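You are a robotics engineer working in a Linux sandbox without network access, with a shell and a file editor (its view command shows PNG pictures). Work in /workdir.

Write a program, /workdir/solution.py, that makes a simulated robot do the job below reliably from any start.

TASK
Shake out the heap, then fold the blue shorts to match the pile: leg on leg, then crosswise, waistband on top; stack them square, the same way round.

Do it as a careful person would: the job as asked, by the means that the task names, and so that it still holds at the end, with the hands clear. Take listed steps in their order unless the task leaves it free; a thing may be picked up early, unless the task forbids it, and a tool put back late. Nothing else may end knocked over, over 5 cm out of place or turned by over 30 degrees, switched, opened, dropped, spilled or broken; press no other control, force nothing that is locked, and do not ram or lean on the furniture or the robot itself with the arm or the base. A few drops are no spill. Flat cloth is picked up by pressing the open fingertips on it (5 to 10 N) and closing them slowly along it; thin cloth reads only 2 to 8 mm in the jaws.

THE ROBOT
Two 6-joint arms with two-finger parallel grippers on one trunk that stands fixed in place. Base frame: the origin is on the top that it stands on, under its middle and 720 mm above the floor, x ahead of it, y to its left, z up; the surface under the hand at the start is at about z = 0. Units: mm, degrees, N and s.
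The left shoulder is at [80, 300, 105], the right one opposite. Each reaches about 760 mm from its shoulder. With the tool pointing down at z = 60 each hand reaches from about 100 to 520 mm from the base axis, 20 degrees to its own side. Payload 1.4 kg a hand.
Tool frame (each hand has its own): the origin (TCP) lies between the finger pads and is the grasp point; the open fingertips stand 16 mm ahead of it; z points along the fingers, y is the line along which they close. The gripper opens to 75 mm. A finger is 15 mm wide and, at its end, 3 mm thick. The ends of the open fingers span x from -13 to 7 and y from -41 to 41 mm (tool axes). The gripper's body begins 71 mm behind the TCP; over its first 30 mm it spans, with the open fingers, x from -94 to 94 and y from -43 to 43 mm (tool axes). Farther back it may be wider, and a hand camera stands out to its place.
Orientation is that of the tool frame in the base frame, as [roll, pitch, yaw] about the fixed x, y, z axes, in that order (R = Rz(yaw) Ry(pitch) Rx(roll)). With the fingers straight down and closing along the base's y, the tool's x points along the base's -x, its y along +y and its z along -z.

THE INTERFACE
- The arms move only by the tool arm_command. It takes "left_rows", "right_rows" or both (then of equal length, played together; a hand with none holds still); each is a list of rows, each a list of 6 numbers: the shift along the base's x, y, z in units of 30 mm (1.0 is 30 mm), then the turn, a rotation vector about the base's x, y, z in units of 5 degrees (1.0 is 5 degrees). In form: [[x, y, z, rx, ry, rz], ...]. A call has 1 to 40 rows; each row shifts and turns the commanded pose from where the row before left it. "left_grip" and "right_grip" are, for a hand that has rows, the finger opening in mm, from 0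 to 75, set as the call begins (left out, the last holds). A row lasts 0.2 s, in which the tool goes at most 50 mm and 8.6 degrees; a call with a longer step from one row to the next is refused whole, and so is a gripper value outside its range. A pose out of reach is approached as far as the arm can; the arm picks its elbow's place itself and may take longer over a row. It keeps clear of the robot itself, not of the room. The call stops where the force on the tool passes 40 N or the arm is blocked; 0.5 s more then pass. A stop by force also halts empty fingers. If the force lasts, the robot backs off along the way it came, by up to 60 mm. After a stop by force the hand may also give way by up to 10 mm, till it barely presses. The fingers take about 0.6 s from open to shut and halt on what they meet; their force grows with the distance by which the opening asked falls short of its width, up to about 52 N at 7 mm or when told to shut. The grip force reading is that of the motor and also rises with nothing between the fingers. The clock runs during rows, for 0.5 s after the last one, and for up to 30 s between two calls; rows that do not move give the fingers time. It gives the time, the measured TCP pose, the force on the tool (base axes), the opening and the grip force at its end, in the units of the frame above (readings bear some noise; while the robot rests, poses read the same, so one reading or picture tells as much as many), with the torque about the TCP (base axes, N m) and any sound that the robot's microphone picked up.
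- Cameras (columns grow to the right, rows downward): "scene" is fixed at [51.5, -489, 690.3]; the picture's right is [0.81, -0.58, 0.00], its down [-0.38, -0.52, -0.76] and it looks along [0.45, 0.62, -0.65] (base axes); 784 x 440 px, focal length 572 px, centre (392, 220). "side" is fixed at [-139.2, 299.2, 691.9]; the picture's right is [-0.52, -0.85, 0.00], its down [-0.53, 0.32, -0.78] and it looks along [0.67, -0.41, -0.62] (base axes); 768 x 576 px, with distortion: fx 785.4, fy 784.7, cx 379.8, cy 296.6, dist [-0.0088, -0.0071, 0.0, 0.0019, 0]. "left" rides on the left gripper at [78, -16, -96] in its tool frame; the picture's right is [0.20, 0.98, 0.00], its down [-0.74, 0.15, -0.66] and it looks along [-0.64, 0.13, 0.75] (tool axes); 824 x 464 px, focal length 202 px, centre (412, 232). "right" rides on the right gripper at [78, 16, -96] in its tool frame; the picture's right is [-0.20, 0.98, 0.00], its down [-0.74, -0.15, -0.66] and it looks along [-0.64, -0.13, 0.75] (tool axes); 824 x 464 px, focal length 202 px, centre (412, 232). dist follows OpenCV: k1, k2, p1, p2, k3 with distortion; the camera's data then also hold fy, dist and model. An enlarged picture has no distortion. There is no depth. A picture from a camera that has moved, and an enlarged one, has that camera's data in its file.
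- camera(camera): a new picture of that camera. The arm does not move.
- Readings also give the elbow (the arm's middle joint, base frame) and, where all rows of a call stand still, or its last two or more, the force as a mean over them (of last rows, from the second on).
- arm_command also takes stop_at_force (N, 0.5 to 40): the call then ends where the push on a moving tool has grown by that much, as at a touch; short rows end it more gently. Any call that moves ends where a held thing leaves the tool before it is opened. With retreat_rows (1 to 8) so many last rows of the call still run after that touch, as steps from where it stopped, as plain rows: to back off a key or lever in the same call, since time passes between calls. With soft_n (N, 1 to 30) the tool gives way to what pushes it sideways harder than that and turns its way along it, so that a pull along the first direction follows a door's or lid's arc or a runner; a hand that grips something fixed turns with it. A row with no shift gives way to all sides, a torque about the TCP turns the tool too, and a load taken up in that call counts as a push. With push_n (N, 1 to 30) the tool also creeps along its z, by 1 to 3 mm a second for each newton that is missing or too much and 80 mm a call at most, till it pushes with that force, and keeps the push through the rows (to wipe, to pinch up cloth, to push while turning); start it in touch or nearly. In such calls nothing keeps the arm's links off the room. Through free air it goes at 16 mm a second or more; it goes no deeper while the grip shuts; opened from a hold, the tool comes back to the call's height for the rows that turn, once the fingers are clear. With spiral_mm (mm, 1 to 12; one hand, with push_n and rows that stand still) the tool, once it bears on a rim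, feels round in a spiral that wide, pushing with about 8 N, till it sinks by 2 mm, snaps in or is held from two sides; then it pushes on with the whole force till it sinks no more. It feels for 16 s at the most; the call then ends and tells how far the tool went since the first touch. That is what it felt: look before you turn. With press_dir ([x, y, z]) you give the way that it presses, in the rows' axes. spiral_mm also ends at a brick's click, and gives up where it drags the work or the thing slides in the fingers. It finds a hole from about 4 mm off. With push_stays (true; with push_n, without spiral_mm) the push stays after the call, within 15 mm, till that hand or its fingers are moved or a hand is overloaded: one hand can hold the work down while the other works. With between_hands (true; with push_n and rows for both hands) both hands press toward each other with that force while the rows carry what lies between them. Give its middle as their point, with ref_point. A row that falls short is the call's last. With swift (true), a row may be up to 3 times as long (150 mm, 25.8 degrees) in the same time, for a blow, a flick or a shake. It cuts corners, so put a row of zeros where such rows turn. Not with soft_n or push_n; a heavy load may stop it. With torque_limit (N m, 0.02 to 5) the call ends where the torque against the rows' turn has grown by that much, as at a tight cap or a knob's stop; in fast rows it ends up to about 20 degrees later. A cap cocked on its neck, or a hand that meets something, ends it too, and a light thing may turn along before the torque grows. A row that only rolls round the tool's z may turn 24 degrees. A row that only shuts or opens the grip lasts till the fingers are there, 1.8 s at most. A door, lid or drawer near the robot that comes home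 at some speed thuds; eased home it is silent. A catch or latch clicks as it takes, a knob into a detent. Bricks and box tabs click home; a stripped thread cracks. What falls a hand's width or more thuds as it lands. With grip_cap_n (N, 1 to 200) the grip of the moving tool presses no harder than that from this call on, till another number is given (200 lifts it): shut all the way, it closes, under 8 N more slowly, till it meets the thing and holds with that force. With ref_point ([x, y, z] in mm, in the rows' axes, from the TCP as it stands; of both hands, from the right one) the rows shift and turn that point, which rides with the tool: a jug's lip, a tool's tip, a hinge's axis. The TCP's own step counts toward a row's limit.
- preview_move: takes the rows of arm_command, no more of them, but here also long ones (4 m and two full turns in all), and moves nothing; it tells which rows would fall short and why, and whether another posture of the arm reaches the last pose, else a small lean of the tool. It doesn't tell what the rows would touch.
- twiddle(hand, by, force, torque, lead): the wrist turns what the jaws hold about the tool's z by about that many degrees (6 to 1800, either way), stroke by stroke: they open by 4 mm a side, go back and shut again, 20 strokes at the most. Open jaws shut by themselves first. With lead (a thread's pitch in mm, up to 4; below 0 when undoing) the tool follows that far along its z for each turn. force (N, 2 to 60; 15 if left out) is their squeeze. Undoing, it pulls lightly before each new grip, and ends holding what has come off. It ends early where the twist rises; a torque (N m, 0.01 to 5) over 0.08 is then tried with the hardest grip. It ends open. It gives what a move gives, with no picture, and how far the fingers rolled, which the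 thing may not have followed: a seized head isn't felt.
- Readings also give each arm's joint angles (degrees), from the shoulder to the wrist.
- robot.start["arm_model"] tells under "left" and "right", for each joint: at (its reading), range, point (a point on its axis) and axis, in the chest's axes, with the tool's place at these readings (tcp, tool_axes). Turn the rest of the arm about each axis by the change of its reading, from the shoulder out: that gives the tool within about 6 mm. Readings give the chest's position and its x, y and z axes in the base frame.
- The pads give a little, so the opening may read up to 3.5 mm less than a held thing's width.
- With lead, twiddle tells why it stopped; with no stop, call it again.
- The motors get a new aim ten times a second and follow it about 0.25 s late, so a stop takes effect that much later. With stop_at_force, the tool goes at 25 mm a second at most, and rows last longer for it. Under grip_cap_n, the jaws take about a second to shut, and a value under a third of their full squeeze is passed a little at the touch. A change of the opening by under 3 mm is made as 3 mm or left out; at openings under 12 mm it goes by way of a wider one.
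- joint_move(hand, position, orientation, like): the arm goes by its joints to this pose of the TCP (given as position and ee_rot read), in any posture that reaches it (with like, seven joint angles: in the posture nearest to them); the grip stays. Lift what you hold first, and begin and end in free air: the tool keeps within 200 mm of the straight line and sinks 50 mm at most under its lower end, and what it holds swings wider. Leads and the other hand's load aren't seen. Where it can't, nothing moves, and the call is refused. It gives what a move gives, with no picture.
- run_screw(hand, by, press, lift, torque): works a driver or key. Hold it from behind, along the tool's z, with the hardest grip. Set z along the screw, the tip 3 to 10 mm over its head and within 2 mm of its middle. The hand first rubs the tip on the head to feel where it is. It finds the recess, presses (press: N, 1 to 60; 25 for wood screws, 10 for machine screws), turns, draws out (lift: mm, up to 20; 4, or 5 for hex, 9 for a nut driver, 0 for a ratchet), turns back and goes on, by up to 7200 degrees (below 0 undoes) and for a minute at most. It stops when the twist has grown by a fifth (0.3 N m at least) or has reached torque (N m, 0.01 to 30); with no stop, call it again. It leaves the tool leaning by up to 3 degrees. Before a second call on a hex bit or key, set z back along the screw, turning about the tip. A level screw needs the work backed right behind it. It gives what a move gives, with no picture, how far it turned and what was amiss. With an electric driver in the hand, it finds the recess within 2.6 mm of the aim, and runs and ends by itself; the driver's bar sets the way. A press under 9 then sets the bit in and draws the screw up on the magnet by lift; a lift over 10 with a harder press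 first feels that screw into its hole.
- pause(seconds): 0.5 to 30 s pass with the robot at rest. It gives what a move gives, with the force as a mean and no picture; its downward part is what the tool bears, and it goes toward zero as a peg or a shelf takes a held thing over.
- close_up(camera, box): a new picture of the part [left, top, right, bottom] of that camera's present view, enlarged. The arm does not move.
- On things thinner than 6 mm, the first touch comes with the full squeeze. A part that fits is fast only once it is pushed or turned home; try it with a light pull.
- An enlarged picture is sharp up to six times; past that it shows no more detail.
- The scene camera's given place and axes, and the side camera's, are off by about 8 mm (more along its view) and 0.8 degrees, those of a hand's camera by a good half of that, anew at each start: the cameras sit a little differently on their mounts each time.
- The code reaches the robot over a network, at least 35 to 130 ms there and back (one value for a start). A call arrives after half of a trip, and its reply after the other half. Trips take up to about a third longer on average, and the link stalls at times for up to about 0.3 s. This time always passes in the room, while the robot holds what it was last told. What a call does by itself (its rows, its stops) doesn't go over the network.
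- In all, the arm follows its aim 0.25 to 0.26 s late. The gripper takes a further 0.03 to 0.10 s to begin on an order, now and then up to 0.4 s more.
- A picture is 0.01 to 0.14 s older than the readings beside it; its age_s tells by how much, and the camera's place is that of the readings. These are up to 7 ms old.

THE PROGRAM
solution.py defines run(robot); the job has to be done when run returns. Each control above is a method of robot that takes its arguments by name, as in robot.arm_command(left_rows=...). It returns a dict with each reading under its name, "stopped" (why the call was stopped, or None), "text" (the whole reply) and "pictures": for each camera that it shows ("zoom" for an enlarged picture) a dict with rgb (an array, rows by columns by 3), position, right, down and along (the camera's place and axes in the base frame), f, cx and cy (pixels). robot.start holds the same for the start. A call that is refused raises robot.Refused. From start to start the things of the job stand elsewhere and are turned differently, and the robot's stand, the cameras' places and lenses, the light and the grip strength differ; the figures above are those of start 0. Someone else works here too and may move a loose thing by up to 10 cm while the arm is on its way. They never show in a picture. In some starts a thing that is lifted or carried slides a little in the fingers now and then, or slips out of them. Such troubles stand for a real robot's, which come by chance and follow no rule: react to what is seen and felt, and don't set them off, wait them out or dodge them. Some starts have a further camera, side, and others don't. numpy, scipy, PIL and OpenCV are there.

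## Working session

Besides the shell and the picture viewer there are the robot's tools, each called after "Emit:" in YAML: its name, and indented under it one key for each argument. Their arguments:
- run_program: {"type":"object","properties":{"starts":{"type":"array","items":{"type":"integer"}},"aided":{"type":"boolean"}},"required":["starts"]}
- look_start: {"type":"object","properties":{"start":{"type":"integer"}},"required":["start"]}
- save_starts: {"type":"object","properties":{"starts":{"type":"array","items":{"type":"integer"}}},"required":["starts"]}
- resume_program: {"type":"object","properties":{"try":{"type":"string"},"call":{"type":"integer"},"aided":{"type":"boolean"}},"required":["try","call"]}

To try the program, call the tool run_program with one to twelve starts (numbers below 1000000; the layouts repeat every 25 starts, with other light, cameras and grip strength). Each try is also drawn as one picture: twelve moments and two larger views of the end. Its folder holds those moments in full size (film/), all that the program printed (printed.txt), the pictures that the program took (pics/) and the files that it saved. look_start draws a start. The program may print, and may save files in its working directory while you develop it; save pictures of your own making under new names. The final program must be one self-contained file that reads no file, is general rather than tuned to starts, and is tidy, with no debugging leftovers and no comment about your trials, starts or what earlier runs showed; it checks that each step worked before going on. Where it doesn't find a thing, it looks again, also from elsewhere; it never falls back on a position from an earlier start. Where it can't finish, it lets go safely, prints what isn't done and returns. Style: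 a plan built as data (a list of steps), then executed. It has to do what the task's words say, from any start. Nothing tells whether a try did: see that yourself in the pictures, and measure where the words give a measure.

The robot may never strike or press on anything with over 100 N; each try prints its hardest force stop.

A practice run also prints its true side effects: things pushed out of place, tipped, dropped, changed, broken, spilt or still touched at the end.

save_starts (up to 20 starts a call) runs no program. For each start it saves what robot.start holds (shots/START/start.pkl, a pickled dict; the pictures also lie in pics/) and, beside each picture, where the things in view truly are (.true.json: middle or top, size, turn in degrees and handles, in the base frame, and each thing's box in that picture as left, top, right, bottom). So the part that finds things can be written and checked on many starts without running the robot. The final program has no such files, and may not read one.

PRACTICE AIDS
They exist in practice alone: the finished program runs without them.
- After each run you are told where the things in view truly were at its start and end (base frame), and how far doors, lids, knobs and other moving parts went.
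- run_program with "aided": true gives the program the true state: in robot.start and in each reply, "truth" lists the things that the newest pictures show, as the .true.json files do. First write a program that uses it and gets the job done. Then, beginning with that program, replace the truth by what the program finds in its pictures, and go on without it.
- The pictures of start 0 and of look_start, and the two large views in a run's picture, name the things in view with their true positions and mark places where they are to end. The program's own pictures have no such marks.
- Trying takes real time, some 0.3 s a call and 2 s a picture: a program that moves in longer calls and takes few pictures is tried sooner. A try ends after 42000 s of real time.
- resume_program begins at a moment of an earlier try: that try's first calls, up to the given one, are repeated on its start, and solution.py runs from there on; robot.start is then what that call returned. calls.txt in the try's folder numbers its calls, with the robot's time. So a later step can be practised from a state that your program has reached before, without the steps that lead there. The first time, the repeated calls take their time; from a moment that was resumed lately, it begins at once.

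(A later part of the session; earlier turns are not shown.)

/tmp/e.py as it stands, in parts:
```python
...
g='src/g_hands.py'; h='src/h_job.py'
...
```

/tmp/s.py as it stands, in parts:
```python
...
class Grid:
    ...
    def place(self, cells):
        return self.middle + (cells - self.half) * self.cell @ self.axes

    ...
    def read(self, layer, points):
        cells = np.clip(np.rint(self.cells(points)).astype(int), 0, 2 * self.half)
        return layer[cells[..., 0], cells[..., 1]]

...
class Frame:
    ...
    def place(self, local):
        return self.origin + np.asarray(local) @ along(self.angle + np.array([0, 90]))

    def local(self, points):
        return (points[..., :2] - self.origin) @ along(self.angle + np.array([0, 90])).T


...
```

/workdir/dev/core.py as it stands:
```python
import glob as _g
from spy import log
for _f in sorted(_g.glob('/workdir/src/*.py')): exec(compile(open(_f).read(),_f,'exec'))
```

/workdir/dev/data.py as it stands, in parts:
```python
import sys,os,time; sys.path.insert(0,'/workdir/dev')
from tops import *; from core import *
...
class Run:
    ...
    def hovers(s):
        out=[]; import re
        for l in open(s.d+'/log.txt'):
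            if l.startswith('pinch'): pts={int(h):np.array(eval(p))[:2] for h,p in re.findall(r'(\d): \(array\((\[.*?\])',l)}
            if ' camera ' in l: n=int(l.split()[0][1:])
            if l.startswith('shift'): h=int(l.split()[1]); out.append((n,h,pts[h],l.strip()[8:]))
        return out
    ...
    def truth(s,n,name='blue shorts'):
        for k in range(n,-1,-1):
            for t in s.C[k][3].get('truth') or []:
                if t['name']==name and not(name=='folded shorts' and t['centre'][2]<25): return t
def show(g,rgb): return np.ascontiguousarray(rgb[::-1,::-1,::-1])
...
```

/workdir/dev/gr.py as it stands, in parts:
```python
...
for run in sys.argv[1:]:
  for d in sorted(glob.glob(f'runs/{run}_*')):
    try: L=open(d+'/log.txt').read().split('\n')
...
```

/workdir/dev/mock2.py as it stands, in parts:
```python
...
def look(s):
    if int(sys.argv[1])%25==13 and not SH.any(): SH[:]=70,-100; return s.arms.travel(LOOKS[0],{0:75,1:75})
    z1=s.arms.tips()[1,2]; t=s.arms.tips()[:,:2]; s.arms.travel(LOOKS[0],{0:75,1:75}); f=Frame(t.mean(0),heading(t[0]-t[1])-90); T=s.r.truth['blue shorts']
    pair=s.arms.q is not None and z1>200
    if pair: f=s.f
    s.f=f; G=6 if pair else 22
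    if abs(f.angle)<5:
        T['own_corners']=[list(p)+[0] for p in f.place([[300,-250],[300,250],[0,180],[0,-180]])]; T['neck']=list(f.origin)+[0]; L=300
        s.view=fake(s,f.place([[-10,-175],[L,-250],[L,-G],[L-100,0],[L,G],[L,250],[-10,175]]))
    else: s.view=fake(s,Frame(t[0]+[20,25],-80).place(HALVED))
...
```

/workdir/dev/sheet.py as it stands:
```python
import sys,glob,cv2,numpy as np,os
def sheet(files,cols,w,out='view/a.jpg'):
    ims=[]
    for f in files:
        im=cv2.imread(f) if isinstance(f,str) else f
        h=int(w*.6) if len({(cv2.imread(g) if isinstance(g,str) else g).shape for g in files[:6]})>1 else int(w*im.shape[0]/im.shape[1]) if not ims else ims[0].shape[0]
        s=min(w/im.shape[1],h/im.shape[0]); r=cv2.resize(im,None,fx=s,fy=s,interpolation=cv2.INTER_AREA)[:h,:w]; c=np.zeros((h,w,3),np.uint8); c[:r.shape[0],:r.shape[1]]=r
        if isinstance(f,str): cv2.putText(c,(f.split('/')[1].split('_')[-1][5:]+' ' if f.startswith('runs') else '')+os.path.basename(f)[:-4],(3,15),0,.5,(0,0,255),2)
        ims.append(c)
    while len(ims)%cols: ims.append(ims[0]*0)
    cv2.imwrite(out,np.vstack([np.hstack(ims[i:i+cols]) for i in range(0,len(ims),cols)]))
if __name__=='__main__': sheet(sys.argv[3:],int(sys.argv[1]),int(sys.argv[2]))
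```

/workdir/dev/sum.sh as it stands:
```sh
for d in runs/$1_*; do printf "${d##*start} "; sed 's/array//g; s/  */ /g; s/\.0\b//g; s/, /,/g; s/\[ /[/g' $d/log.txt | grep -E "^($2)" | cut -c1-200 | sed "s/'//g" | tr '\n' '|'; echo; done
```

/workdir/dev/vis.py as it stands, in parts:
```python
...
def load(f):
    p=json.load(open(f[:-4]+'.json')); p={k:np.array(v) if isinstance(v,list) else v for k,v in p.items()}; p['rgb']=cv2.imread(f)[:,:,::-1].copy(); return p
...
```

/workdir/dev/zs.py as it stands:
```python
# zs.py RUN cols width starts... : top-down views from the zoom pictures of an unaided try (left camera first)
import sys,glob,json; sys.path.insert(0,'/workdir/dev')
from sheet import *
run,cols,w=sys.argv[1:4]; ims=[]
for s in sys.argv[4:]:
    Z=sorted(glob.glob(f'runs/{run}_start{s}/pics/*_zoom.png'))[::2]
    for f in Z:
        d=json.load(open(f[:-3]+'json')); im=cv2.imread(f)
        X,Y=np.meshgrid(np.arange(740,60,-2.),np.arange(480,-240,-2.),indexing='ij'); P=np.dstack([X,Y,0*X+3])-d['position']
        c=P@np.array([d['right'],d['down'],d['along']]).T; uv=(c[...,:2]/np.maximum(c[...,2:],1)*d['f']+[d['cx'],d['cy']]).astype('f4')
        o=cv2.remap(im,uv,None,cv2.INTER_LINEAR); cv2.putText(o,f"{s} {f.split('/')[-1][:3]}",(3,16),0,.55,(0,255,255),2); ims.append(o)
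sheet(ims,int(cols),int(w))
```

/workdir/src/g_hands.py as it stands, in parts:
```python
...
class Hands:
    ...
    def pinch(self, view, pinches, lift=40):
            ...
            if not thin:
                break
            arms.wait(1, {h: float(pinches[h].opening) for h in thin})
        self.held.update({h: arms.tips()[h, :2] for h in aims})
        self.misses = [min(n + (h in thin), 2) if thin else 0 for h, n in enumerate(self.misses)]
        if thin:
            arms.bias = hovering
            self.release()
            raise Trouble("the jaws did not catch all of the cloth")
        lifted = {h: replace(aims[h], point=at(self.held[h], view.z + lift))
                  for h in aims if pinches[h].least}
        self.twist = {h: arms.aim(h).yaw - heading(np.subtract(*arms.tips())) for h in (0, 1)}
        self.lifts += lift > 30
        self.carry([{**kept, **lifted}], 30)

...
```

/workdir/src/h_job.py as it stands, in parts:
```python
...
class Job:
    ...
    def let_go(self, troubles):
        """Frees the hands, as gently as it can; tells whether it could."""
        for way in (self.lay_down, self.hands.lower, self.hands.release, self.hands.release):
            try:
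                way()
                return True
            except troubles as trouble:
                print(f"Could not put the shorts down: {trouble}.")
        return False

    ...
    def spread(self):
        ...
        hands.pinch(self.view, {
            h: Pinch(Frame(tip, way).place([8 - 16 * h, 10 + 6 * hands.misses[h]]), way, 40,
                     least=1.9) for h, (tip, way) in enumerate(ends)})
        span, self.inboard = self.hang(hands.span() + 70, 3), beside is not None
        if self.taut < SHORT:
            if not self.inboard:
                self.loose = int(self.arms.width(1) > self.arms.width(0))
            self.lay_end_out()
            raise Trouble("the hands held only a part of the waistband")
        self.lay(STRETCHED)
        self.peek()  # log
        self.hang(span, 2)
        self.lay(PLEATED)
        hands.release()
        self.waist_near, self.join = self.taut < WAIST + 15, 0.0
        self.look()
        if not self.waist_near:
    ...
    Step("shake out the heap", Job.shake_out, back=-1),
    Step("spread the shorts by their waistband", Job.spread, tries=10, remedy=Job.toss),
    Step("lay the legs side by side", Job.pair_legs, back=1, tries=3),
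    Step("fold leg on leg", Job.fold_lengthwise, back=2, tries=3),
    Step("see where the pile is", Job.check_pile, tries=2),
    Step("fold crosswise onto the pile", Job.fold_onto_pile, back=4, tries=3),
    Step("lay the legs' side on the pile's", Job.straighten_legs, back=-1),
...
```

View /workdir/view/a.jpg

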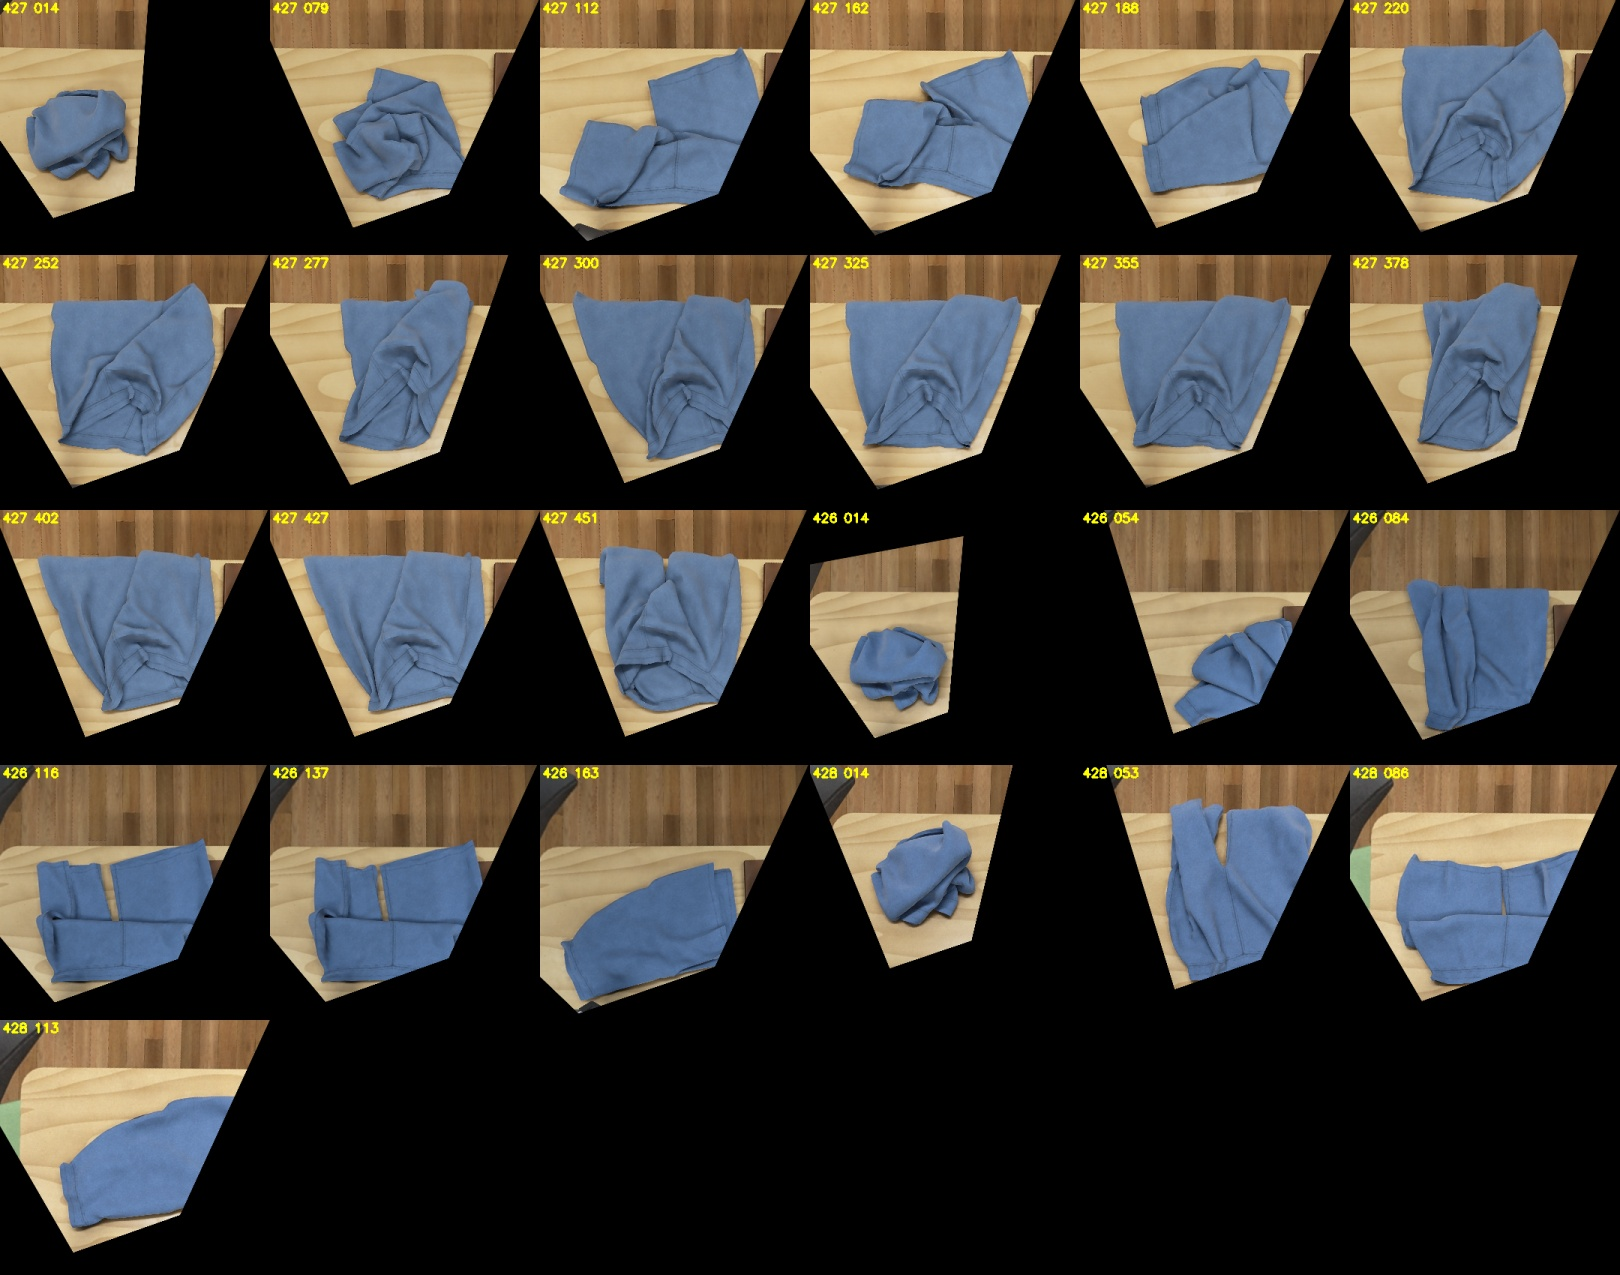

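```bash
cd /workdir; cat > dev/fin.py <<'E'
# fin.py RUN... : the true end state in the pile's frame
import sys,glob; sys.path.insert(0,'/workdir/dev')
from data import *
for run in sys.argv[1:]:
  for d in sorted(glob.glob(f'runs/{run}_*'),key=lambda d:int(d.split('start')[1])):
    s=int(d.split('start')[1])
    try: R=Run(run,s)
    except Exception as e: continue
    n=max(R.C); t=R.truth(n); p=R.truth(n,'folded shorts')
    if not t or not p or 'neck' not in t: print(run,s,'none'); continue
    F=Frame(Frame(np.array(p['centre'][:2]),p['yaw']-90).place([-136,-145]),p['yaw']-90)
    L=open(d+'/log.txt').read().split('\n'); g=lambda k:[l[len(k)+1:].replace('. ',' ').replace('.]',']') for l in L if l.startswith(k)]
    print(run,s,'neck',F.local(np.array(t['neck'])).round().astype(int),'c',F.local(np.array(t['own_corners'])).round().astype(int).tolist(),'z',round(t['top_z']),'size',np.round(t['size'][:2]).astype(int),'edges',g('edges'),'lack',g('lack'),'legs',g('legs')[-1:])
E
python3 dev/fin.py 038 040 041 042 043
```

```text
Traceback (most recent call last):
  File "/workdir/dev/fin.py", line 13, in <module>
    print(run,s,'neck',F.local(np.array(t['neck'])).round().astype(int),'c',F.local(np.array(t['own_corners'])).round().astype(int).tolist(),'z',round(t['top_z']),'size',np.round(t['size'][:2]).astype(int),'edges',g('edges'),'lack',g('lack'),'legs',g('legs')[-1:])
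                                                                                                                                                                                   ~^^^^^^^^
KeyError: 'size'
```

```bash
cd /workdir; sed -i "s/,'size',np.round(t\['size'\]\[:2\]).astype(int)//" dev/fin.py; python3 dev/fin.py 038 040 041 042 043 | sed 's/, /,/g; s/  */ /g'; python3 - <<'E'
import sys; sys.path.insert(0,'/workdir/dev')
from data import *
R=Run('043',399); print(R.truth(max(R.C))); print(R.truth(max(R.C),'folded shorts'))
E
```

```text
038 364 neck [166 663] c [[248,596],[200,729],[106,683],[123,532]] z 114 edges [] lack [] legs []
038 365 neck [191 749] c [[255,666],[237,806],[135,780],[119,632]] z 114 edges [] lack [] legs []
038 371 neck [202 709] c [[259,618],[251,762],[148,749],[120,598]] z 111 edges [] lack [] legs []
038 373 neck [ 82 710] c [[167,646],[113,776],[20,726],[44,579]] z 114 edges [] lack [] legs []
040 375 neck [ 13 -31] c [[19,-35],[88,293],[-8,143],[-22,-14]] z 89 edges ['[-20 -85 274 299] [-20 -85 6 13]'] lack ['24','10','2'] legs ['[269 204]']
040 376 neck [17 3] c [[58,274],[91,225],[9,170],[51,147]] z 77 edges ['[ -6 -15 272 297] [ -6 -15 4 11]'] lack ['24','22','24','2'] legs ['[262 174]']
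040 377 neck [19 4] c [[52,287],[167,200],[-6,152],[-1,163]] z 77 edges ['[ -8 -17 274 297] [ -8 -17 6 11]'] lack ['24','24','12','14','12','2'] legs ['[169 261]']
040 378 neck [-22 7] c [[79,283],[131,257],[-8,155],[43,142]] z 79 edges ['[-24 -13 280 295] [-24 -13 12 9]'] lack ['12','4'] legs ['[238 273]']
040 379 neck [-16 16] c [[122,222],[159,243],[52,145],[28,194]] z 95 edges ['[-22 47 290 365] [-22 47 22 79]'] lack ['10','-66','-66'] legs ['[177 244]']
040 380 neck [-9 5] c [[71,215],[106,281],[-11,173],[48,124]] z 80 edges ['[-12 -5 272 291] [-12 -5 4 5]'] lack ['22','14','18','8'] legs ['[262 175]']
040 400 neck [-17 19] c [[69,290],[111,261],[3,184],[35,128]] z 73 edges ['[-20 -17 276 293] [-20 -17 8 7]'] lack ['20','6'] legs ['[279 261]']
040 401 neck [ 2 19] c [[64,288],[124,247],[4,171],[32,174]] z 77 edges ['[ -4 -11 280 297] [ -4 -11 12 11]'] lack ['14','14','4'] legs ['[186 282]']
040 404 neck [-21 22] c [[68,273],[152,285],[-7,166],[9,202]] z 78 edges ['[-26 -11 284 295] [-26 -11 16 9]'] lack ['10','2'] legs ['[187 247]']
040 405 neck [ 1 -14] c [[52,231],[106,286],[-12,158],[48,129]] z 79 edges ['[-12 -27 270 291] [-12 -27 2 5]'] lack ['16','6'] legs ['[253 228]']
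040 409 neck [21 10] c [[93,289],[112,262],[7,169],[-6,172]] z 79 edges ['[-12 -17 286 293] [-12 -17 18 7]'] lack ['20','20','22','14','6'] legs ['[258 214]']
040 410 neck [-5 5] c [[93,289],[127,272],[4,176],[35,147]] z 79 edges ['[ -8 -11 282 299] [ -8 -11 14 13]'] lack ['0'] legs ['[256 270]']
042 381 neck [ 7 -6] c [[66,267],[142,287],[-1,164],[6,164]] z 79 edges ['[ -8 -11 17 9]'] lack ['4'] legs ['[257 214]']
042 382 neck [-6 20] c [[58,283],[128,276],[0,169],[11,200]] z 78 edges ['[-8 -1 9 17]'] lack ['-4'] legs ['[227 246]']
042 383 neck [-5 27] c [[57,269],[128,267],[8,168],[22,206]] z 84 edges ['[-8 -5 13 3]'] lack ['10'] legs ['[219 237]']
042 384 neck [17 11] c [[94,282],[123,281],[19,161],[35,141]] z 79 edges ['[-0 -9 13 7]'] lack ['6'] legs ['[261 181]']
042 385 neck [11 0] c [[91,293],[130,284],[24,154],[0,176]] z 76 edges ['[-8 -5 15 15]'] lack ['-2'] legs ['[249 182]']
042 386 neck [21 -4] c [[80,281],[124,274],[16,159],[52,138]] z 82 edges ['[ -6 -11 11 5]'] lack ['8'] legs ['[278 270]']
042 387 neck [133 464] c [[275,542],[47,641],[3,568],[190,488]] z 99 edges ['[-50 9 -37 1]'] lack ['-4'] legs ['[193 243]']
042 389 neck [35 2] c [[111,270],[90,257],[41,167],[41,188]] z 78 edges ['[ -4 -17 13 11]'] lack ['4'] legs ['[240 272]']
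042 390 neck [ 8 -8] c [[89,292],[126,237],[6,158],[32,146]] z 74 edges ['[ 0 -11 5 13]'] lack ['2'] legs ['[212 191]']
042 391 neck [14 1] c [[104,291],[152,284],[-2,167],[38,160]] z 77 edges ['[-4 -5 11 17]'] lack ['-2'] legs ['[222 272]']
042 392 neck [ 25 -15] c [[73,288],[116,270],[16,153],[45,128]] z 80 edges ['[ 2 -19 11 9]'] lack ['4'] legs ['[242 280]']
042 393 neck [ 0 -1] c [[79,281],[122,258],[-8,165],[41,139]] z 76 edges ['[-6 -7 -1 17]'] lack ['-4'] legs ['[193 266]']
043 375 neck [-5 -8] c [[62,301],[117,276],[-13,167],[-18,163]] z 77 edges ['[-20 -15 -5 13]'] lack ['11','13'] legs ['[280 251]']
043 376 neck [-4 28] c [[76,254],[137,243],[-11,155],[-19,184]] z 86 edges ['[-20 -1 -5 3]'] lack ['11','17'] legs ['[197 209]']
043 377 neck [ 3 -9] c [[66,282],[110,270],[-7,154],[29,144]] z 77 edges ['[-8 -9 -3 7]'] lack ['9'] legs ['[230 268]']
043 378 neck [ 8 -3] c [[69,290],[129,281],[1,146],[7,181]] z 85 edges ['[ -8 -13 9 11]'] lack ['13','13'] legs ['[245 269]']
043 379 neck [-20 33] c [[82,280],[153,290],[10,161],[13,175]] z 87 edges ['[-22 -3 19 21]'] lack ['-5'] legs ['[272 248]']
043 380 neck [ 9 -21] c [[47,276],[99,253],[-7,153],[-12,151]] z 74 edges ['[-14 -19 -5 -1]'] lack ['15','19'] legs ['[254 262]']
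043 387 neck [ 88 543] c [[41,589],[174,445],[186,573],[67,585]] z 116 edges [] lack [] legs ['[151 235]']
043 394 neck [ 16 -15] c [[77,270],[133,220],[-17,151],[5,156]] z 77 edges ['[-22 -9 1 21]'] lack ['17','13'] legs ['[184 276]']
043 395 neck [-13 -8] c [[85,283],[134,274],[-17,164],[45,136]] z 76 edges ['[-16 -7 1 9]'] lack ['7'] legs ['[201 264]']
043 396 neck [164 464] c [[368,692],[218,660],[28,589],[306,411]] z 48 edges [] lack [] legs []
043 398 neck [-9 -6] c [[71,289],[107,284],[-4,169],[-16,162]] z 74 edges ['[-24 -9 -3 13]'] lack ['11','5'] legs ['[237 258]']
043 399 neck [ -4 -10] c [[94,294],[127,269],[-3,145],[28,119]] z 83 edges ['[-18 -25 3 15]'] lack ['1'] legs ['[254 266]']
{'name': 'blue shorts', 'centre': [390.0, -313.0, 54.0], 'corners': [[523.0, -175.0, 57.0], [343.0, -131.0, 55.0], [244.0, -453.0, 56.0], [516.0, -414.0, 61.0]], 'top_z': 83.0, 'own_corners': [[341.0, -138.0, 44.0], [374.0, -163.0, 44.0], [244.0, -287.0, 58.0], [275.0, -313.0, 44.0]], 'lies_open': 0.31, 'neck': [243.0, -442.0, 57.0]}
{'name': 'folded shorts', 'centre': [383.0, -287.0, 34.0], 'size': [317.0, 278.0, 16.0], 'yaw': 90.0, 'tilt': 0, 'foot_top_z': [26.0, 42.0]}
```

```bash
cd /workdir; ls shots | tr '\n' ' '; ls -d runs/*start13 runs/*start22 runs/*start38 runs/*start47 runs/*start72 runs/*start[0-9]{13,38,63,88,22,47,72,97} 2>/dev/null | tr '\n' ' '; python3 - <<'E'
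import sys,json,glob; sys.path.insert(0,'/workdir/dev')
from sheet import *
for s in range(25):
    fs=glob.glob(f'shots/{s}/pics/*scene.true.json')
    if fs:
        T=json.load(open(fs[0])); T=T if isinstance(T,list) else T.get('things',T)
        print(s,[(t['name'][:6],[round(v) for v in t['centre'][:2]],t.get('yaw')) for t in T if 'shorts' in t['name'] and (t['name']!='folded shorts' or t['centre'][2]>25)])
sheet([cv2.imread(f'shots/{s}/pics/000_scene.png') for s in (13,22,0,7)],2,780)
E
```

```text
0 1 10 11 12 13 14 15 16 17 18 19 2 20 21 22 23 24 25 26 27 28 29 3 30 31 32 33 34 35 36 37 38 39 4 5 6 7 8 9 runs/004_start13 runs/004_start22 runs/029_start22 runs/029_start47 runs/029_start72 runs/033_start263 runs/033_start272 runs/034_start288 runs/035_start313 runs/035_start338 runs/036_start363 runs/036_start388 runs/037_start338 0 [('blue s', [412, 127], None), ('folded', [438, -299], 93.0)]
1 [('blue s', [326, 227], None), ('folded', [329, -240], 92.0)]
2 [('blue s', [334, 230], None), ('folded', [357, -284], 90.0)]
3 [('blue s', [431, 189], None), ('folded', [391, -302], 87.0)]
4 [('blue s', [409, 94], None), ('folded', [433, -359], 89.0)]
5 [('blue s', [441, 187], None), ('folded', [404, -276], 93.0)]
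6 [('blue s', [399, 113], None), ('folded', [441, -354], 97.0)]
7 [('blue s', [342, 94], None), ('folded', [338, -361], 94.0)]
8 [('blue s', [417, 89], None), ('folded', [443, -360], 95.0)]
9 [('blue s', [402, 141], None), ('folded', [449, -299], 91.0)]
10 [('blue s', [437, 148], None), ('folded', [450, -295], 93.0)]
11 [('blue s', [462, 167], None), ('folded', [388, -271], 94.0)]
12 [('blue s', [421, 96], None), ('folded', [447, -342], 94.0)]
13 [('blue s', [255, 246], None), ('folded', [510, -101], 138.0)]
14 [('blue s', [396, 134], None), ('folded', [346, -314], 92.0)]
15 [('blue s', [388, 185], None), ('folded', [334, -343], 92.0)]
16 [('blue s', [384, 216], None), ('folded', [394, -256], 95.0)]
17 [('blue s', [395, 225], None), ('folded', [387, -245], 88.0)]
18 [('blue s', [425, 208], None), ('folded', [349, -272], 94.0)]
19 [('blue s', [337, 128], None), ('folded', [338, -340], 87.0)]
20 [('blue s', [472, 200], None), ('folded', [394, -249], 89.0)]
21 [('blue s', [369, 210], None), ('folded', [300, -274], 91.0)]
22 [('blue s', [293, -215], None)]
23 [('blue s', [423, 211], None), ('folded', [439, -284], 90.0)]
24 [('blue s', [443, 165], None), ('folded', [383, -287], 90.0)]
```

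View /workdir/view/a.jpg

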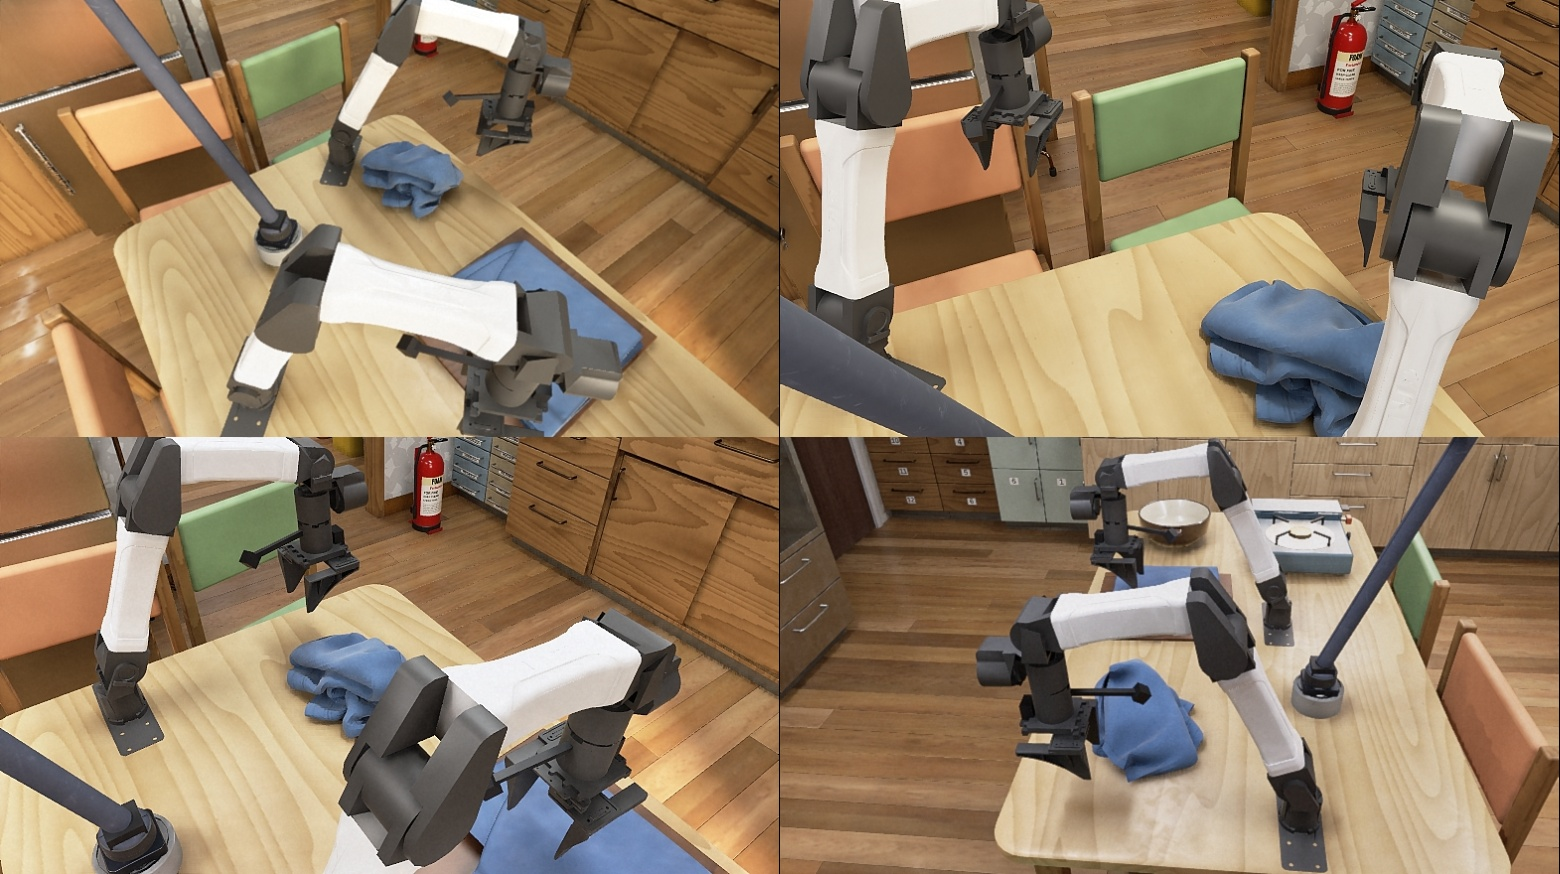

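```bash
cd /workdir; python3 dev/st.py 044 4 390 428 426 434; cat dev/exp.py; tail -42 runs/044_start428/calls.txt | cut -c1-110
```

```text
from core import *
from spy import *
def show(g,rgb): return np.ascontiguousarray(rgb[::-1,::-1,::-1])
def px(g,p): return (2*g.half-g.cells(p))[...,::-1].round().astype(np.int32)
class Exp(Job):
    def __init__(s,robot): s.r=Spy(robot); s.k=0; super().__init__(s.r)
    def draw(s,name,pts=(),polys=(),v=None):
        v=v or s.view; g=v.grid; A=[p.sample(g.raised(v.z)) for p in v.pictures]; w=np.array([ok*(1+(p.sort(g.raised(v.z))!=0))/(300+norm(g.points-p.place[:2])) for p,(c,ok) in zip(v.pictures,A)])
        im=show(g,np.choose(w.argmax(0)[...,None],[c for c,ok in A])*(w.max(0)>0)[...,None])
        for P in polys: cv2.polylines(im,[px(g,np.array(P))],True,(0,255,255),1)
        for p in pts: cv2.circle(im,tuple(int(c) for c in px(g,p)),2,(0,0,255),-1)
        if 'blue shorts' in s.r.truth:
            for i,p in enumerate(s.oc()): cv2.putText(im,'0123n'[i],tuple(int(c) for c in px(g,p)+[-3,4]),0,.35,(255,255,255),1)
        cv2.putText(im,f'{start_no()} {name} #{s.r.n}',(3,16),0,.55,(0,255,255),2); cv2.imwrite(f'v{s.k:02d}_{name}.jpg',im); s.k+=1
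        pickle.dump((s.r.n,g.middle,g.half*g.cell,v.z,[(p.place,p.axes) for p in v.pictures]),open(f'v{s.k-1:02d}_{name}.pkl','wb'))
    def peek(s): s.r.camera(camera='scene')
    def oc(s): t=s.r.truth['blue shorts']; return np.array(t['own_corners']+[t['neck']])
    def note(s,pics):
        g=Grid(s.pile.place([136,145]),(204,216),1.2,s.pile.angle); v=View(g,[s.eyes.enlarged(pics[-1],g.raised(50)[::20,::20].reshape(-1,3))],48)
        if 'folded shorts' not in s.r.truth: return s.draw('end',v=v)
        t=s.r.truth['folded shorts']; F=Frame(np.array(t['centre'][:2]),t['yaw']-90); F=Frame(F.place(-MIDDLE),F.angle); s.draw('end',[],[F.place(MIDDLE+np.array([[1,1],[1,-1],[-1,-1],[-1,1]])*[139,158.5])],v)
        log('end',np.c_[F.local(s.oc()),s.oc()[:,2]].round().astype(int).tolist(),'quad',F.local(np.array(s.r.truth['blue shorts']['corners'])).round().astype(int).tolist(),s.r.truth['blue shorts']['top_z'],'pile',F.local(s.pile.place(MIDDLE)).round()-MIDDLE,round(s.pile.angle-F.angle),t['centre'][:2])
    def resume(s,run,start):
        from data import Run
        R=Run(run,start); R.survey(); e=s.eyes; e.errors=R.errors(); e.marks=R.marks; s.arms.planner.body=Body(R.q(0),e.errors[:,:6]); s.arms.q=LOOKS[0].copy(); s.arms.sent=LOOKS[0].copy()
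        e.survey=lambda:[m.picture for m in R.marks]; see=s.see; s.see=lambda p:0; s.survey(); s.see=see
        P=[e.take(h) for h in(0,1)]; true_up([Landmarks(p) for p in P],e.marks); s.see(P)
133 222.6 s arm_command
134 224.0 s arm_command
135 227.5 s arm_command
136 228.3 s arm_command
137 228.4 s camera
138 228.5 s camera
139 231.4 s arm_command
140 232.2 s arm_command
141 232.2 s camera
142 236.4 s arm_command
143 236.5 s camera
144 236.6 s camera
145 237.8 s arm_command
146 238.7 s arm_command
147 239.6 s arm_command
148 241.2 s arm_command
149 243.9 s arm_command
150 245.2 s arm_command
151 246.0 s arm_command
152 247.0 s arm_command
153 248.2 s arm_command
154 249.0 s arm_command
155 249.8 s arm_command
156 251.4 s arm_command
157 252.8 s arm_command
158 255.9 s arm_command
159 258.3 s arm_command
160 259.7 s arm_command
161 261.6 s arm_command
162 264.0 s arm_command
163 265.4 s arm_command
164 267.2 s arm_command
165 269.7 s arm_command
166 271.1 s arm_command
167 273.8 s arm_command
168 274.6 s arm_command
169 274.7 s camera
170 274.8 s camera
171 277.8 s arm_command
172 278.6 s arm_command
173 278.7 s camera
174 280.8 s arm_command
```

View /workdir/view/a.jpg

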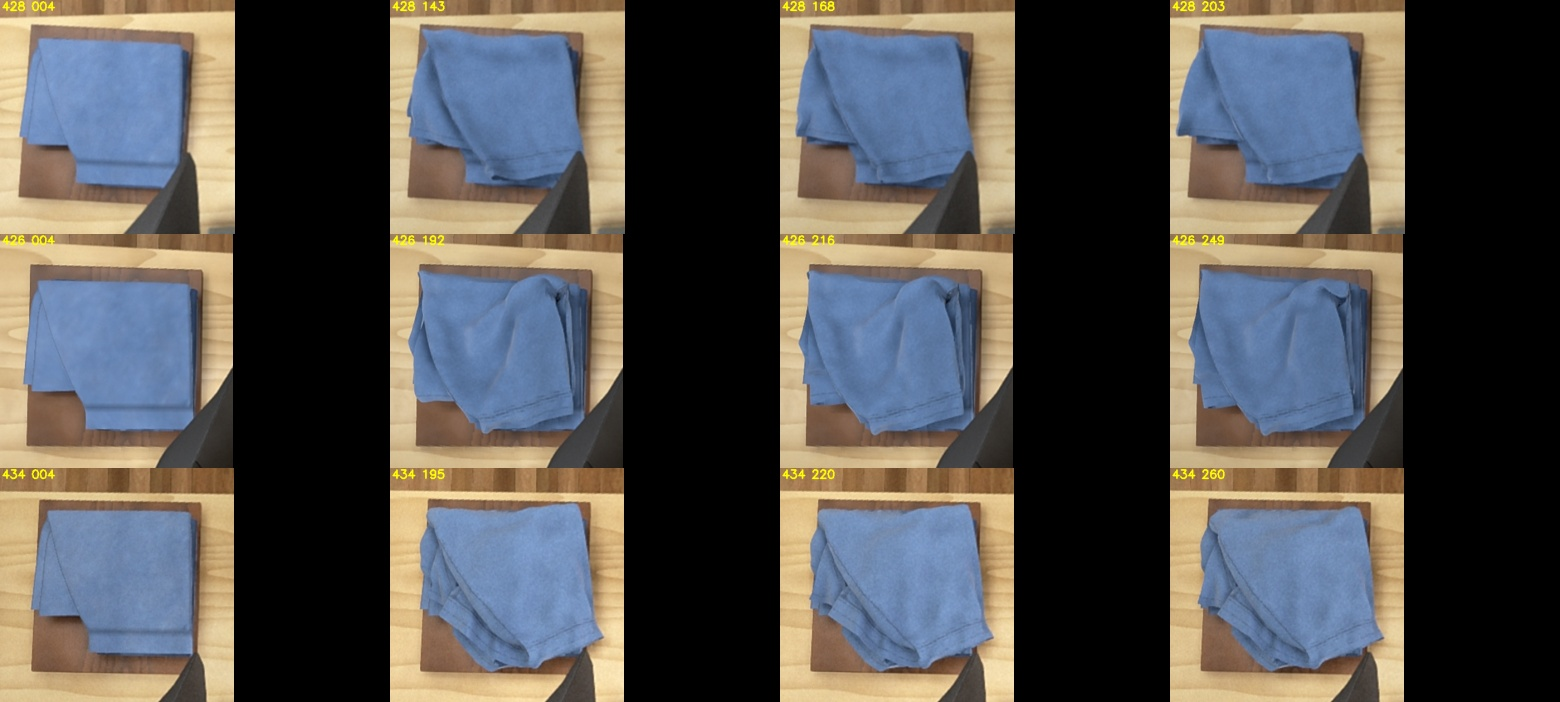

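```bash
cd /workdir; for r in 040 042 043; do sh dev/sum.sh $r "TROUBLE|legs|overlap|span" | sed 's/TROUBLE //g; s/spread the shorts by their waistband/SPR/g; s/the hands held only a part of the waistband/part/g; s/the jaws did not catch all of the cloth/MISS/g; s/fold leg on leg/LEN/g; s/fold crosswise onto the pile/CROSS/g; s/\(overlap 0\....\)[0-9]*/\1/g' | cut -c1-330; done; for d in runs/044_*; do echo ${d##*start} $(sed 's/Could not //; s/spread the shorts by their waistband/SPR/; s/the hands held only a part of the waistband/part/; s/the jaws did not catch all of the cloth/MISS/; s/fold leg on leg/LEN/; s/fold crosswise onto the pile/CROSS/' $d/printed.txt | tr '\n' '|' | cut -c1-200); done
```

```text
375 span 290 242|span 390 347|span 390 350|legs [269. 204.]|span 362|overlap 0.920|span 184 [-73. 38. 30. 62. -45. -115.] [62. 78. -5.]|have the stack square an edge of the shorts lies 85 mm from the piles|
376 span 290 235|span 367 329|span 367 336|legs [262. 174.]|span 361|overlap 0.921|span 187 [-75. 23. 39. 81. -28. -115.] [77. 61. -13.]|lay the legs side on the piles the arms were stopped (stopped in row 1 (left hand): the held thing left the tool; the commanded pose is now the measured one)|
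377 span 290 257|span 389 343|span 389 344|legs [169. 261.]|span 369|overlap 0.922|span 189 [-75. 31. 30. 72. -26. -113.] [78. 58. -21.]|lay the legs side on the piles MISS|
378 span 290 253|span 391 339|span 391 340|legs [238. 273.]|span 366|overlap 0.929|span 207 [-75. 33. 30. 70. -37. -114.] [69. 71. -6.]|
379 span 290 241|span 407 359|span 407 360|legs [177. 244.]|span 366|overlap 0.905|span 197 [-70. 41. 30. 51. -33. -115.] [71. 67. -18.]|lay the legs side on the piles MISS|lay the legs side on the piles the cloth is out of reach|have the stack square an edge of the shorts lies 79 mm from the piles|
380 span 290 243|span 387 346|span 387 345|legs [262. 175.]|span 369|overlap 0.932|span 195 [-75. 32. 30. 71. -38. -115.] [69. 71. -4.]|lay the legs side on the piles the arms were stopped (stopped in row 2 (left hand): the force on the tool passed its limit at 40 N (the readings are from after the stop); the commanded pose |
400 span 290 246|span 376 349|span 376 351|legs [279. 261.]|span 365|overlap 0.916|span 197 [-73. 37. 30. 64. -48. -115.] [60. 79. 0.]|
401 span 290 235|span 379 332|span 379 334|legs [186. 282.]|span 368|overlap 0.912|span 189 [-75. 24. 38. 84. -29. -115.] [76. 63. -10.]|
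404 span 290 245|span 362 340|span 402 348|legs [153. 251.]|SPR a leg lies doubled over|span 419 359|span 419 364|legs [145. 251.]|SPR a leg lies doubled over|SPR MISS|span 410 352|span 410 354|legs [187. 247.]|span 365|overlap 0.881|span 210 [-71. 41. 30. 53. -36. -115.] [69. 71. -13.]|lay the legs side on the piles MISS|have t
405 span 290 241|span 379 341|span 379 346|legs [253. 228.]|span 354|overlap 0.922|span 187 [-75. 32. 30. 72. -39. -115.] [69. 71. -3.]|have the stack square an edge of the shorts lies 27 mm from the piles|
409 span 290 243|span 380 326|span 380 329|legs [258. 214.]|span 362|overlap 0.919|span 193 [-73. 38. 30. 60. -48. -114.] [57. 81. 0.]|lay the legs side on the piles MISS|
410 span 290 244|span 380 329|span 380 330|legs [256. 270.]|span 363|overlap 0.924|span 215 [-73. 37. 30. 66. -54. -115.] [55. 82. 7.]|
381 span 290 244|span 382 343|span 382 344|legs [257. 214.]|span 362|overlap 0.913|span 204 [-73. 37. 37. 47. -40. -112.] [68. 70. -18.]|
382 span 290 258|span 402 358|span 402 365|legs [227. 246.]|span 369|overlap 0.888|span 200 [-70. 35. 30. 62. 1. -114.] [80. 31. -49.]|
383 span 290 259|span 384 343|span 384 344|legs [219. 237.]|span 365|overlap 0.912|span 196 [-70. 42. 30. 51. -33. -115.] [72. 66. -20.]|
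384 span 290 242|span 348 315|span 348 315|legs [261. 181.]|span 367|overlap 0.922|span 197 [-73. 36. 30. 66. -51. -114.] [54. 83. 8.]|
385 span 290 238|span 341 311|span 341 313|legs [249. 182.]|span 361|overlap 0.929|span 206 [-71. 36. 30. 67. -49. -115.] [59. 80. 3.]|
386 span 290 243|span 387 350|span 387 349|legs [278. 270.]|span 357|overlap 0.927|span 199 [-75. 30. 30. 79. -37. -115.] [71. 70. -3.]|
387 span 290 247|span 395 349|span 395 351|legs [193. 243.]|span 350|overlap 0.909|span 201 [-68. 37. 30. 56. -28. -115.] [72. 64. -22.]|leave the shorts on the pile they lie askew|span 158 133|SPR part|SPR MISS|span 290 259|SPR part|span 184 156|SPR part|span 248 215|SPR part|span 184 144|SPR part|SPR the cloth is out of reach|
389 span 290 248|span 398 354|span 398 354|legs [164. 271.]|SPR a leg lies doubled over|span 406 361|span 406 364|legs [240. 272.]|span 365|overlap 0.868|CROSS MISS|span 206 [-75. 31. 30. 75. -23. -113.] [78. 57. -22.]|
390 span 290 246|span 385 333|span 385 336|legs [212. 191.]|span 367|overlap 0.918|span 204 [-72. 34. 30. 70. -14. -113.] [80. 45. -37.]|
391 span 290 243|span 383 336|span 383 338|legs [222. 272.]|span 357|overlap 0.924|span 195 [-75. 30. 32. 80. -44. -115.] [67. 73. 4.]|
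392 span 290 244|span 373 332|span 373 331|legs [242. 280.]|span 370|overlap 0.900|CROSS MISS|span 184 [-75. 30. 30. 82. -44. -115.] [67. 73. 7.]|
393 span 290 253|span 400 348|span 400 349|legs [193. 266.]|span 363|overlap 0.913|span 198 [-77. 23. 42. 73. -30. -115.] [79. 60. -7.]|
375 span 290 245|span 383 345|span 383 346|legs [280. 251.]|span 366|overlap 0.930|span 197 [-74. 36. 30. 69. -47. -115.] [60. 79. 2.]|
376 span 290 195|span 301 271|SPR part|span 228 181|SPR part|span 339 300|SPR part|span 200 159|SPR part|span 172 130|SPR part|span 184 138|SPR the arms were stopped (stopped in row 2 (left hand): the arm was blocked (hand on the other arm); the commanded pose is now the measured one)|span 223 177|SPR part|span 263 219|SPR part|
377 span 290 258|span 397 349|span 397 351|legs [230. 268.]|span 366|overlap 0.922|span 191 [-77. 24. 40. 72. -29. -113.] [78. 60. -16.]|
378 span 290 246|span 385 344|span 385 342|legs [245. 269.]|span 365|overlap 0.922|span 192 [-75. 32. 30. 73. -36. -114.] [70. 70. -6.]|
379 span 290 243|SPR MISS|span 406 355|span 406 358|legs [272. 248.]|span 370|overlap 0.901|span 191 [-71. 39. 30. 56. -33. -115.] [71. 68. -14.]|
380 span 290 246|span 378 343|span 378 347|legs [254. 262.]|span 367|overlap 0.915|span 204 [-75. 29. 33. 74. -38. -115.] [70. 71. -0.]|
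387 span 290 251|span 397 355|span 397 354|legs [151. 235.]|SPR a leg lies doubled over|span 405 361|SPR row 2 steps farther than a row can; nothing moved|SPR the cloth is out of reach|SPR the cloth is out of reach|SPR the cloth is out of reach|SPR the cloth is out of reach|SPR the cloth is out of reach|SPR the cloth is out of r
394 span 290 245|span 398 345|span 398 347|legs [184. 276.]|span 370|overlap 0.926|span 189 [-71. 33. 31. 72. -15. -115.] [81. 49. -31.]|
395 span 290 241|span 387 342|span 387 347|legs [201. 264.]|span 366|overlap 0.932|span 184 [-75. 30. 31. 84. -44. -115.] [68. 71. 15.]|
396 span 290 233|SPR MISS|SPR MISS|SPR MISS|span 186 145|SPR part|span 239 222|SPR part|SPR MISS|SPR MISS|SPR MISS|span 277 226|SPR part|span 180 119|SPR part|
398 span 290 252|span 391 350|span 391 352|legs [237. 258.]|span 355|overlap 0.913|span 205 [-69. 33. 30. 73. -37. -114.] [63. 76. -7.]|
399 span 290 247|span 379 332|span 379 334|legs [254. 266.]|span 376|overlap 0.915|span 191 [-74. 32. 30. 77. -34. -115.] [71. 69. -8.]|have the stack square an edge of the shorts lies 25 mm from the piles|
423 The shorts lie folded on the pile.|
424 The shorts lie folded on the pile.|
425 The shorts lie folded on the pile.|
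426 SPR: part.|The shorts lie folded on the pile.|
427 LEN: MISS.|LEN: the legs do not lie on each other.|SPR: part.|SPR: MISS.|SPR: part.|SPR: part.|SPR: part.|SPR: MISS.|SPR: part.|SPR: part.|SPR: part.|SPR: part.|Not done: SPR; lay the legs side by sid
428 have the stack square: an edge of the shorts lies 33 mm from the pile's.|Not done: have the stack square.|
429 The shorts lie folded on the pile.|
430 The shorts lie folded on the pile.|
431 The shorts lie folded on the pile.|
432 SPR: a leg lies doubled over.|The shorts lie folded on the pile.|
433 The shorts lie folded on the pile.|
434 LEN: MISS.|have the stack square: an edge of the shorts lies 30 mm from the pile's.|Not done: have the stack square.|
```

```bash
cd /workdir; python3 dev/zs.py 044 3 520 434; grep -h "^TRY" runs/04[0-3]*/log.txt runs/03[4-8]*/log.txt | grep "2.85" | sed 's/array//g; s/np.float64//g' | python3 -c "
import sys,re,collections
L=[];R=[]
for l in sys.stdin:
    f=int(l.split()[1])
    for h,least,op,w in re.findall(r'(\d): \(([\d.]+), (\d+), ([\d.]+)',l): (L if h=='0' else R).append((f,float(w)))
print('L',sorted(w for f,w in L if f==7)); print('R',sorted(w for f,w in R if f==7)); print('retries L',[w for f,w in L if f!=7],'R',[w for f,w in R if f!=7])"
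```

```text
L [4.1, 4.1, 4.2, 4.2, 4.2, 4.2, 4.2, 4.2, 4.2, 4.2, 4.3, 4.3, 4.3, 4.3, 4.3, 4.4, 4.4, 4.4, 4.4, 4.4, 4.5, 4.5, 4.5, 4.5, 4.5, 4.5, 4.5, 4.6, 4.6, 4.6, 4.6, 4.6, 4.6, 4.7, 4.8, 4.8, 4.8, 4.8, 4.8, 4.8, 4.9, 5.0, 5.0, 5.1, 5.3, 5.3, 5.8, 5.8, 5.9, 6.0, 6.1, 6.1, 6.4, 6.6, 6.7, 6.9, 6.9, 7.0, 7.0, 7.0, 7.2, 7.2, 7.3, 7.3, 7.4, 7.6, 7.7, 7.8, 7.8, 7.8, 7.9, 8.0, 8.2, 8.4, 9.8]
R [2.4, 3.2, 3.2, 3.2, 3.2, 3.2, 3.3, 3.3, 3.4, 3.4, 3.4, 3.4, 3.4, 3.4, 3.5, 3.5, 3.5, 3.5, 3.5, 3.5, 3.5, 3.5, 3.5, 3.5, 3.5, 3.5, 3.5, 3.6, 3.6, 3.6, 3.6, 3.6, 3.6, 3.6, 3.6, 3.6, 3.6, 3.6, 3.7, 3.7, 3.7, 3.7, 3.8, 3.8, 3.8, 3.8, 3.8, 3.8, 3.8, 3.8, 3.8, 3.9, 3.9, 3.9, 4.0, 4.1, 4.1, 4.2, 4.2, 4.2, 4.2, 4.4, 4.5, 4.6, 4.7, 4.8, 4.8, 4.9, 5.0, 5.0, 5.1, 5.6, 5.6, 5.6, 7.8]
retries L [] R [2.8, 3.1]
```

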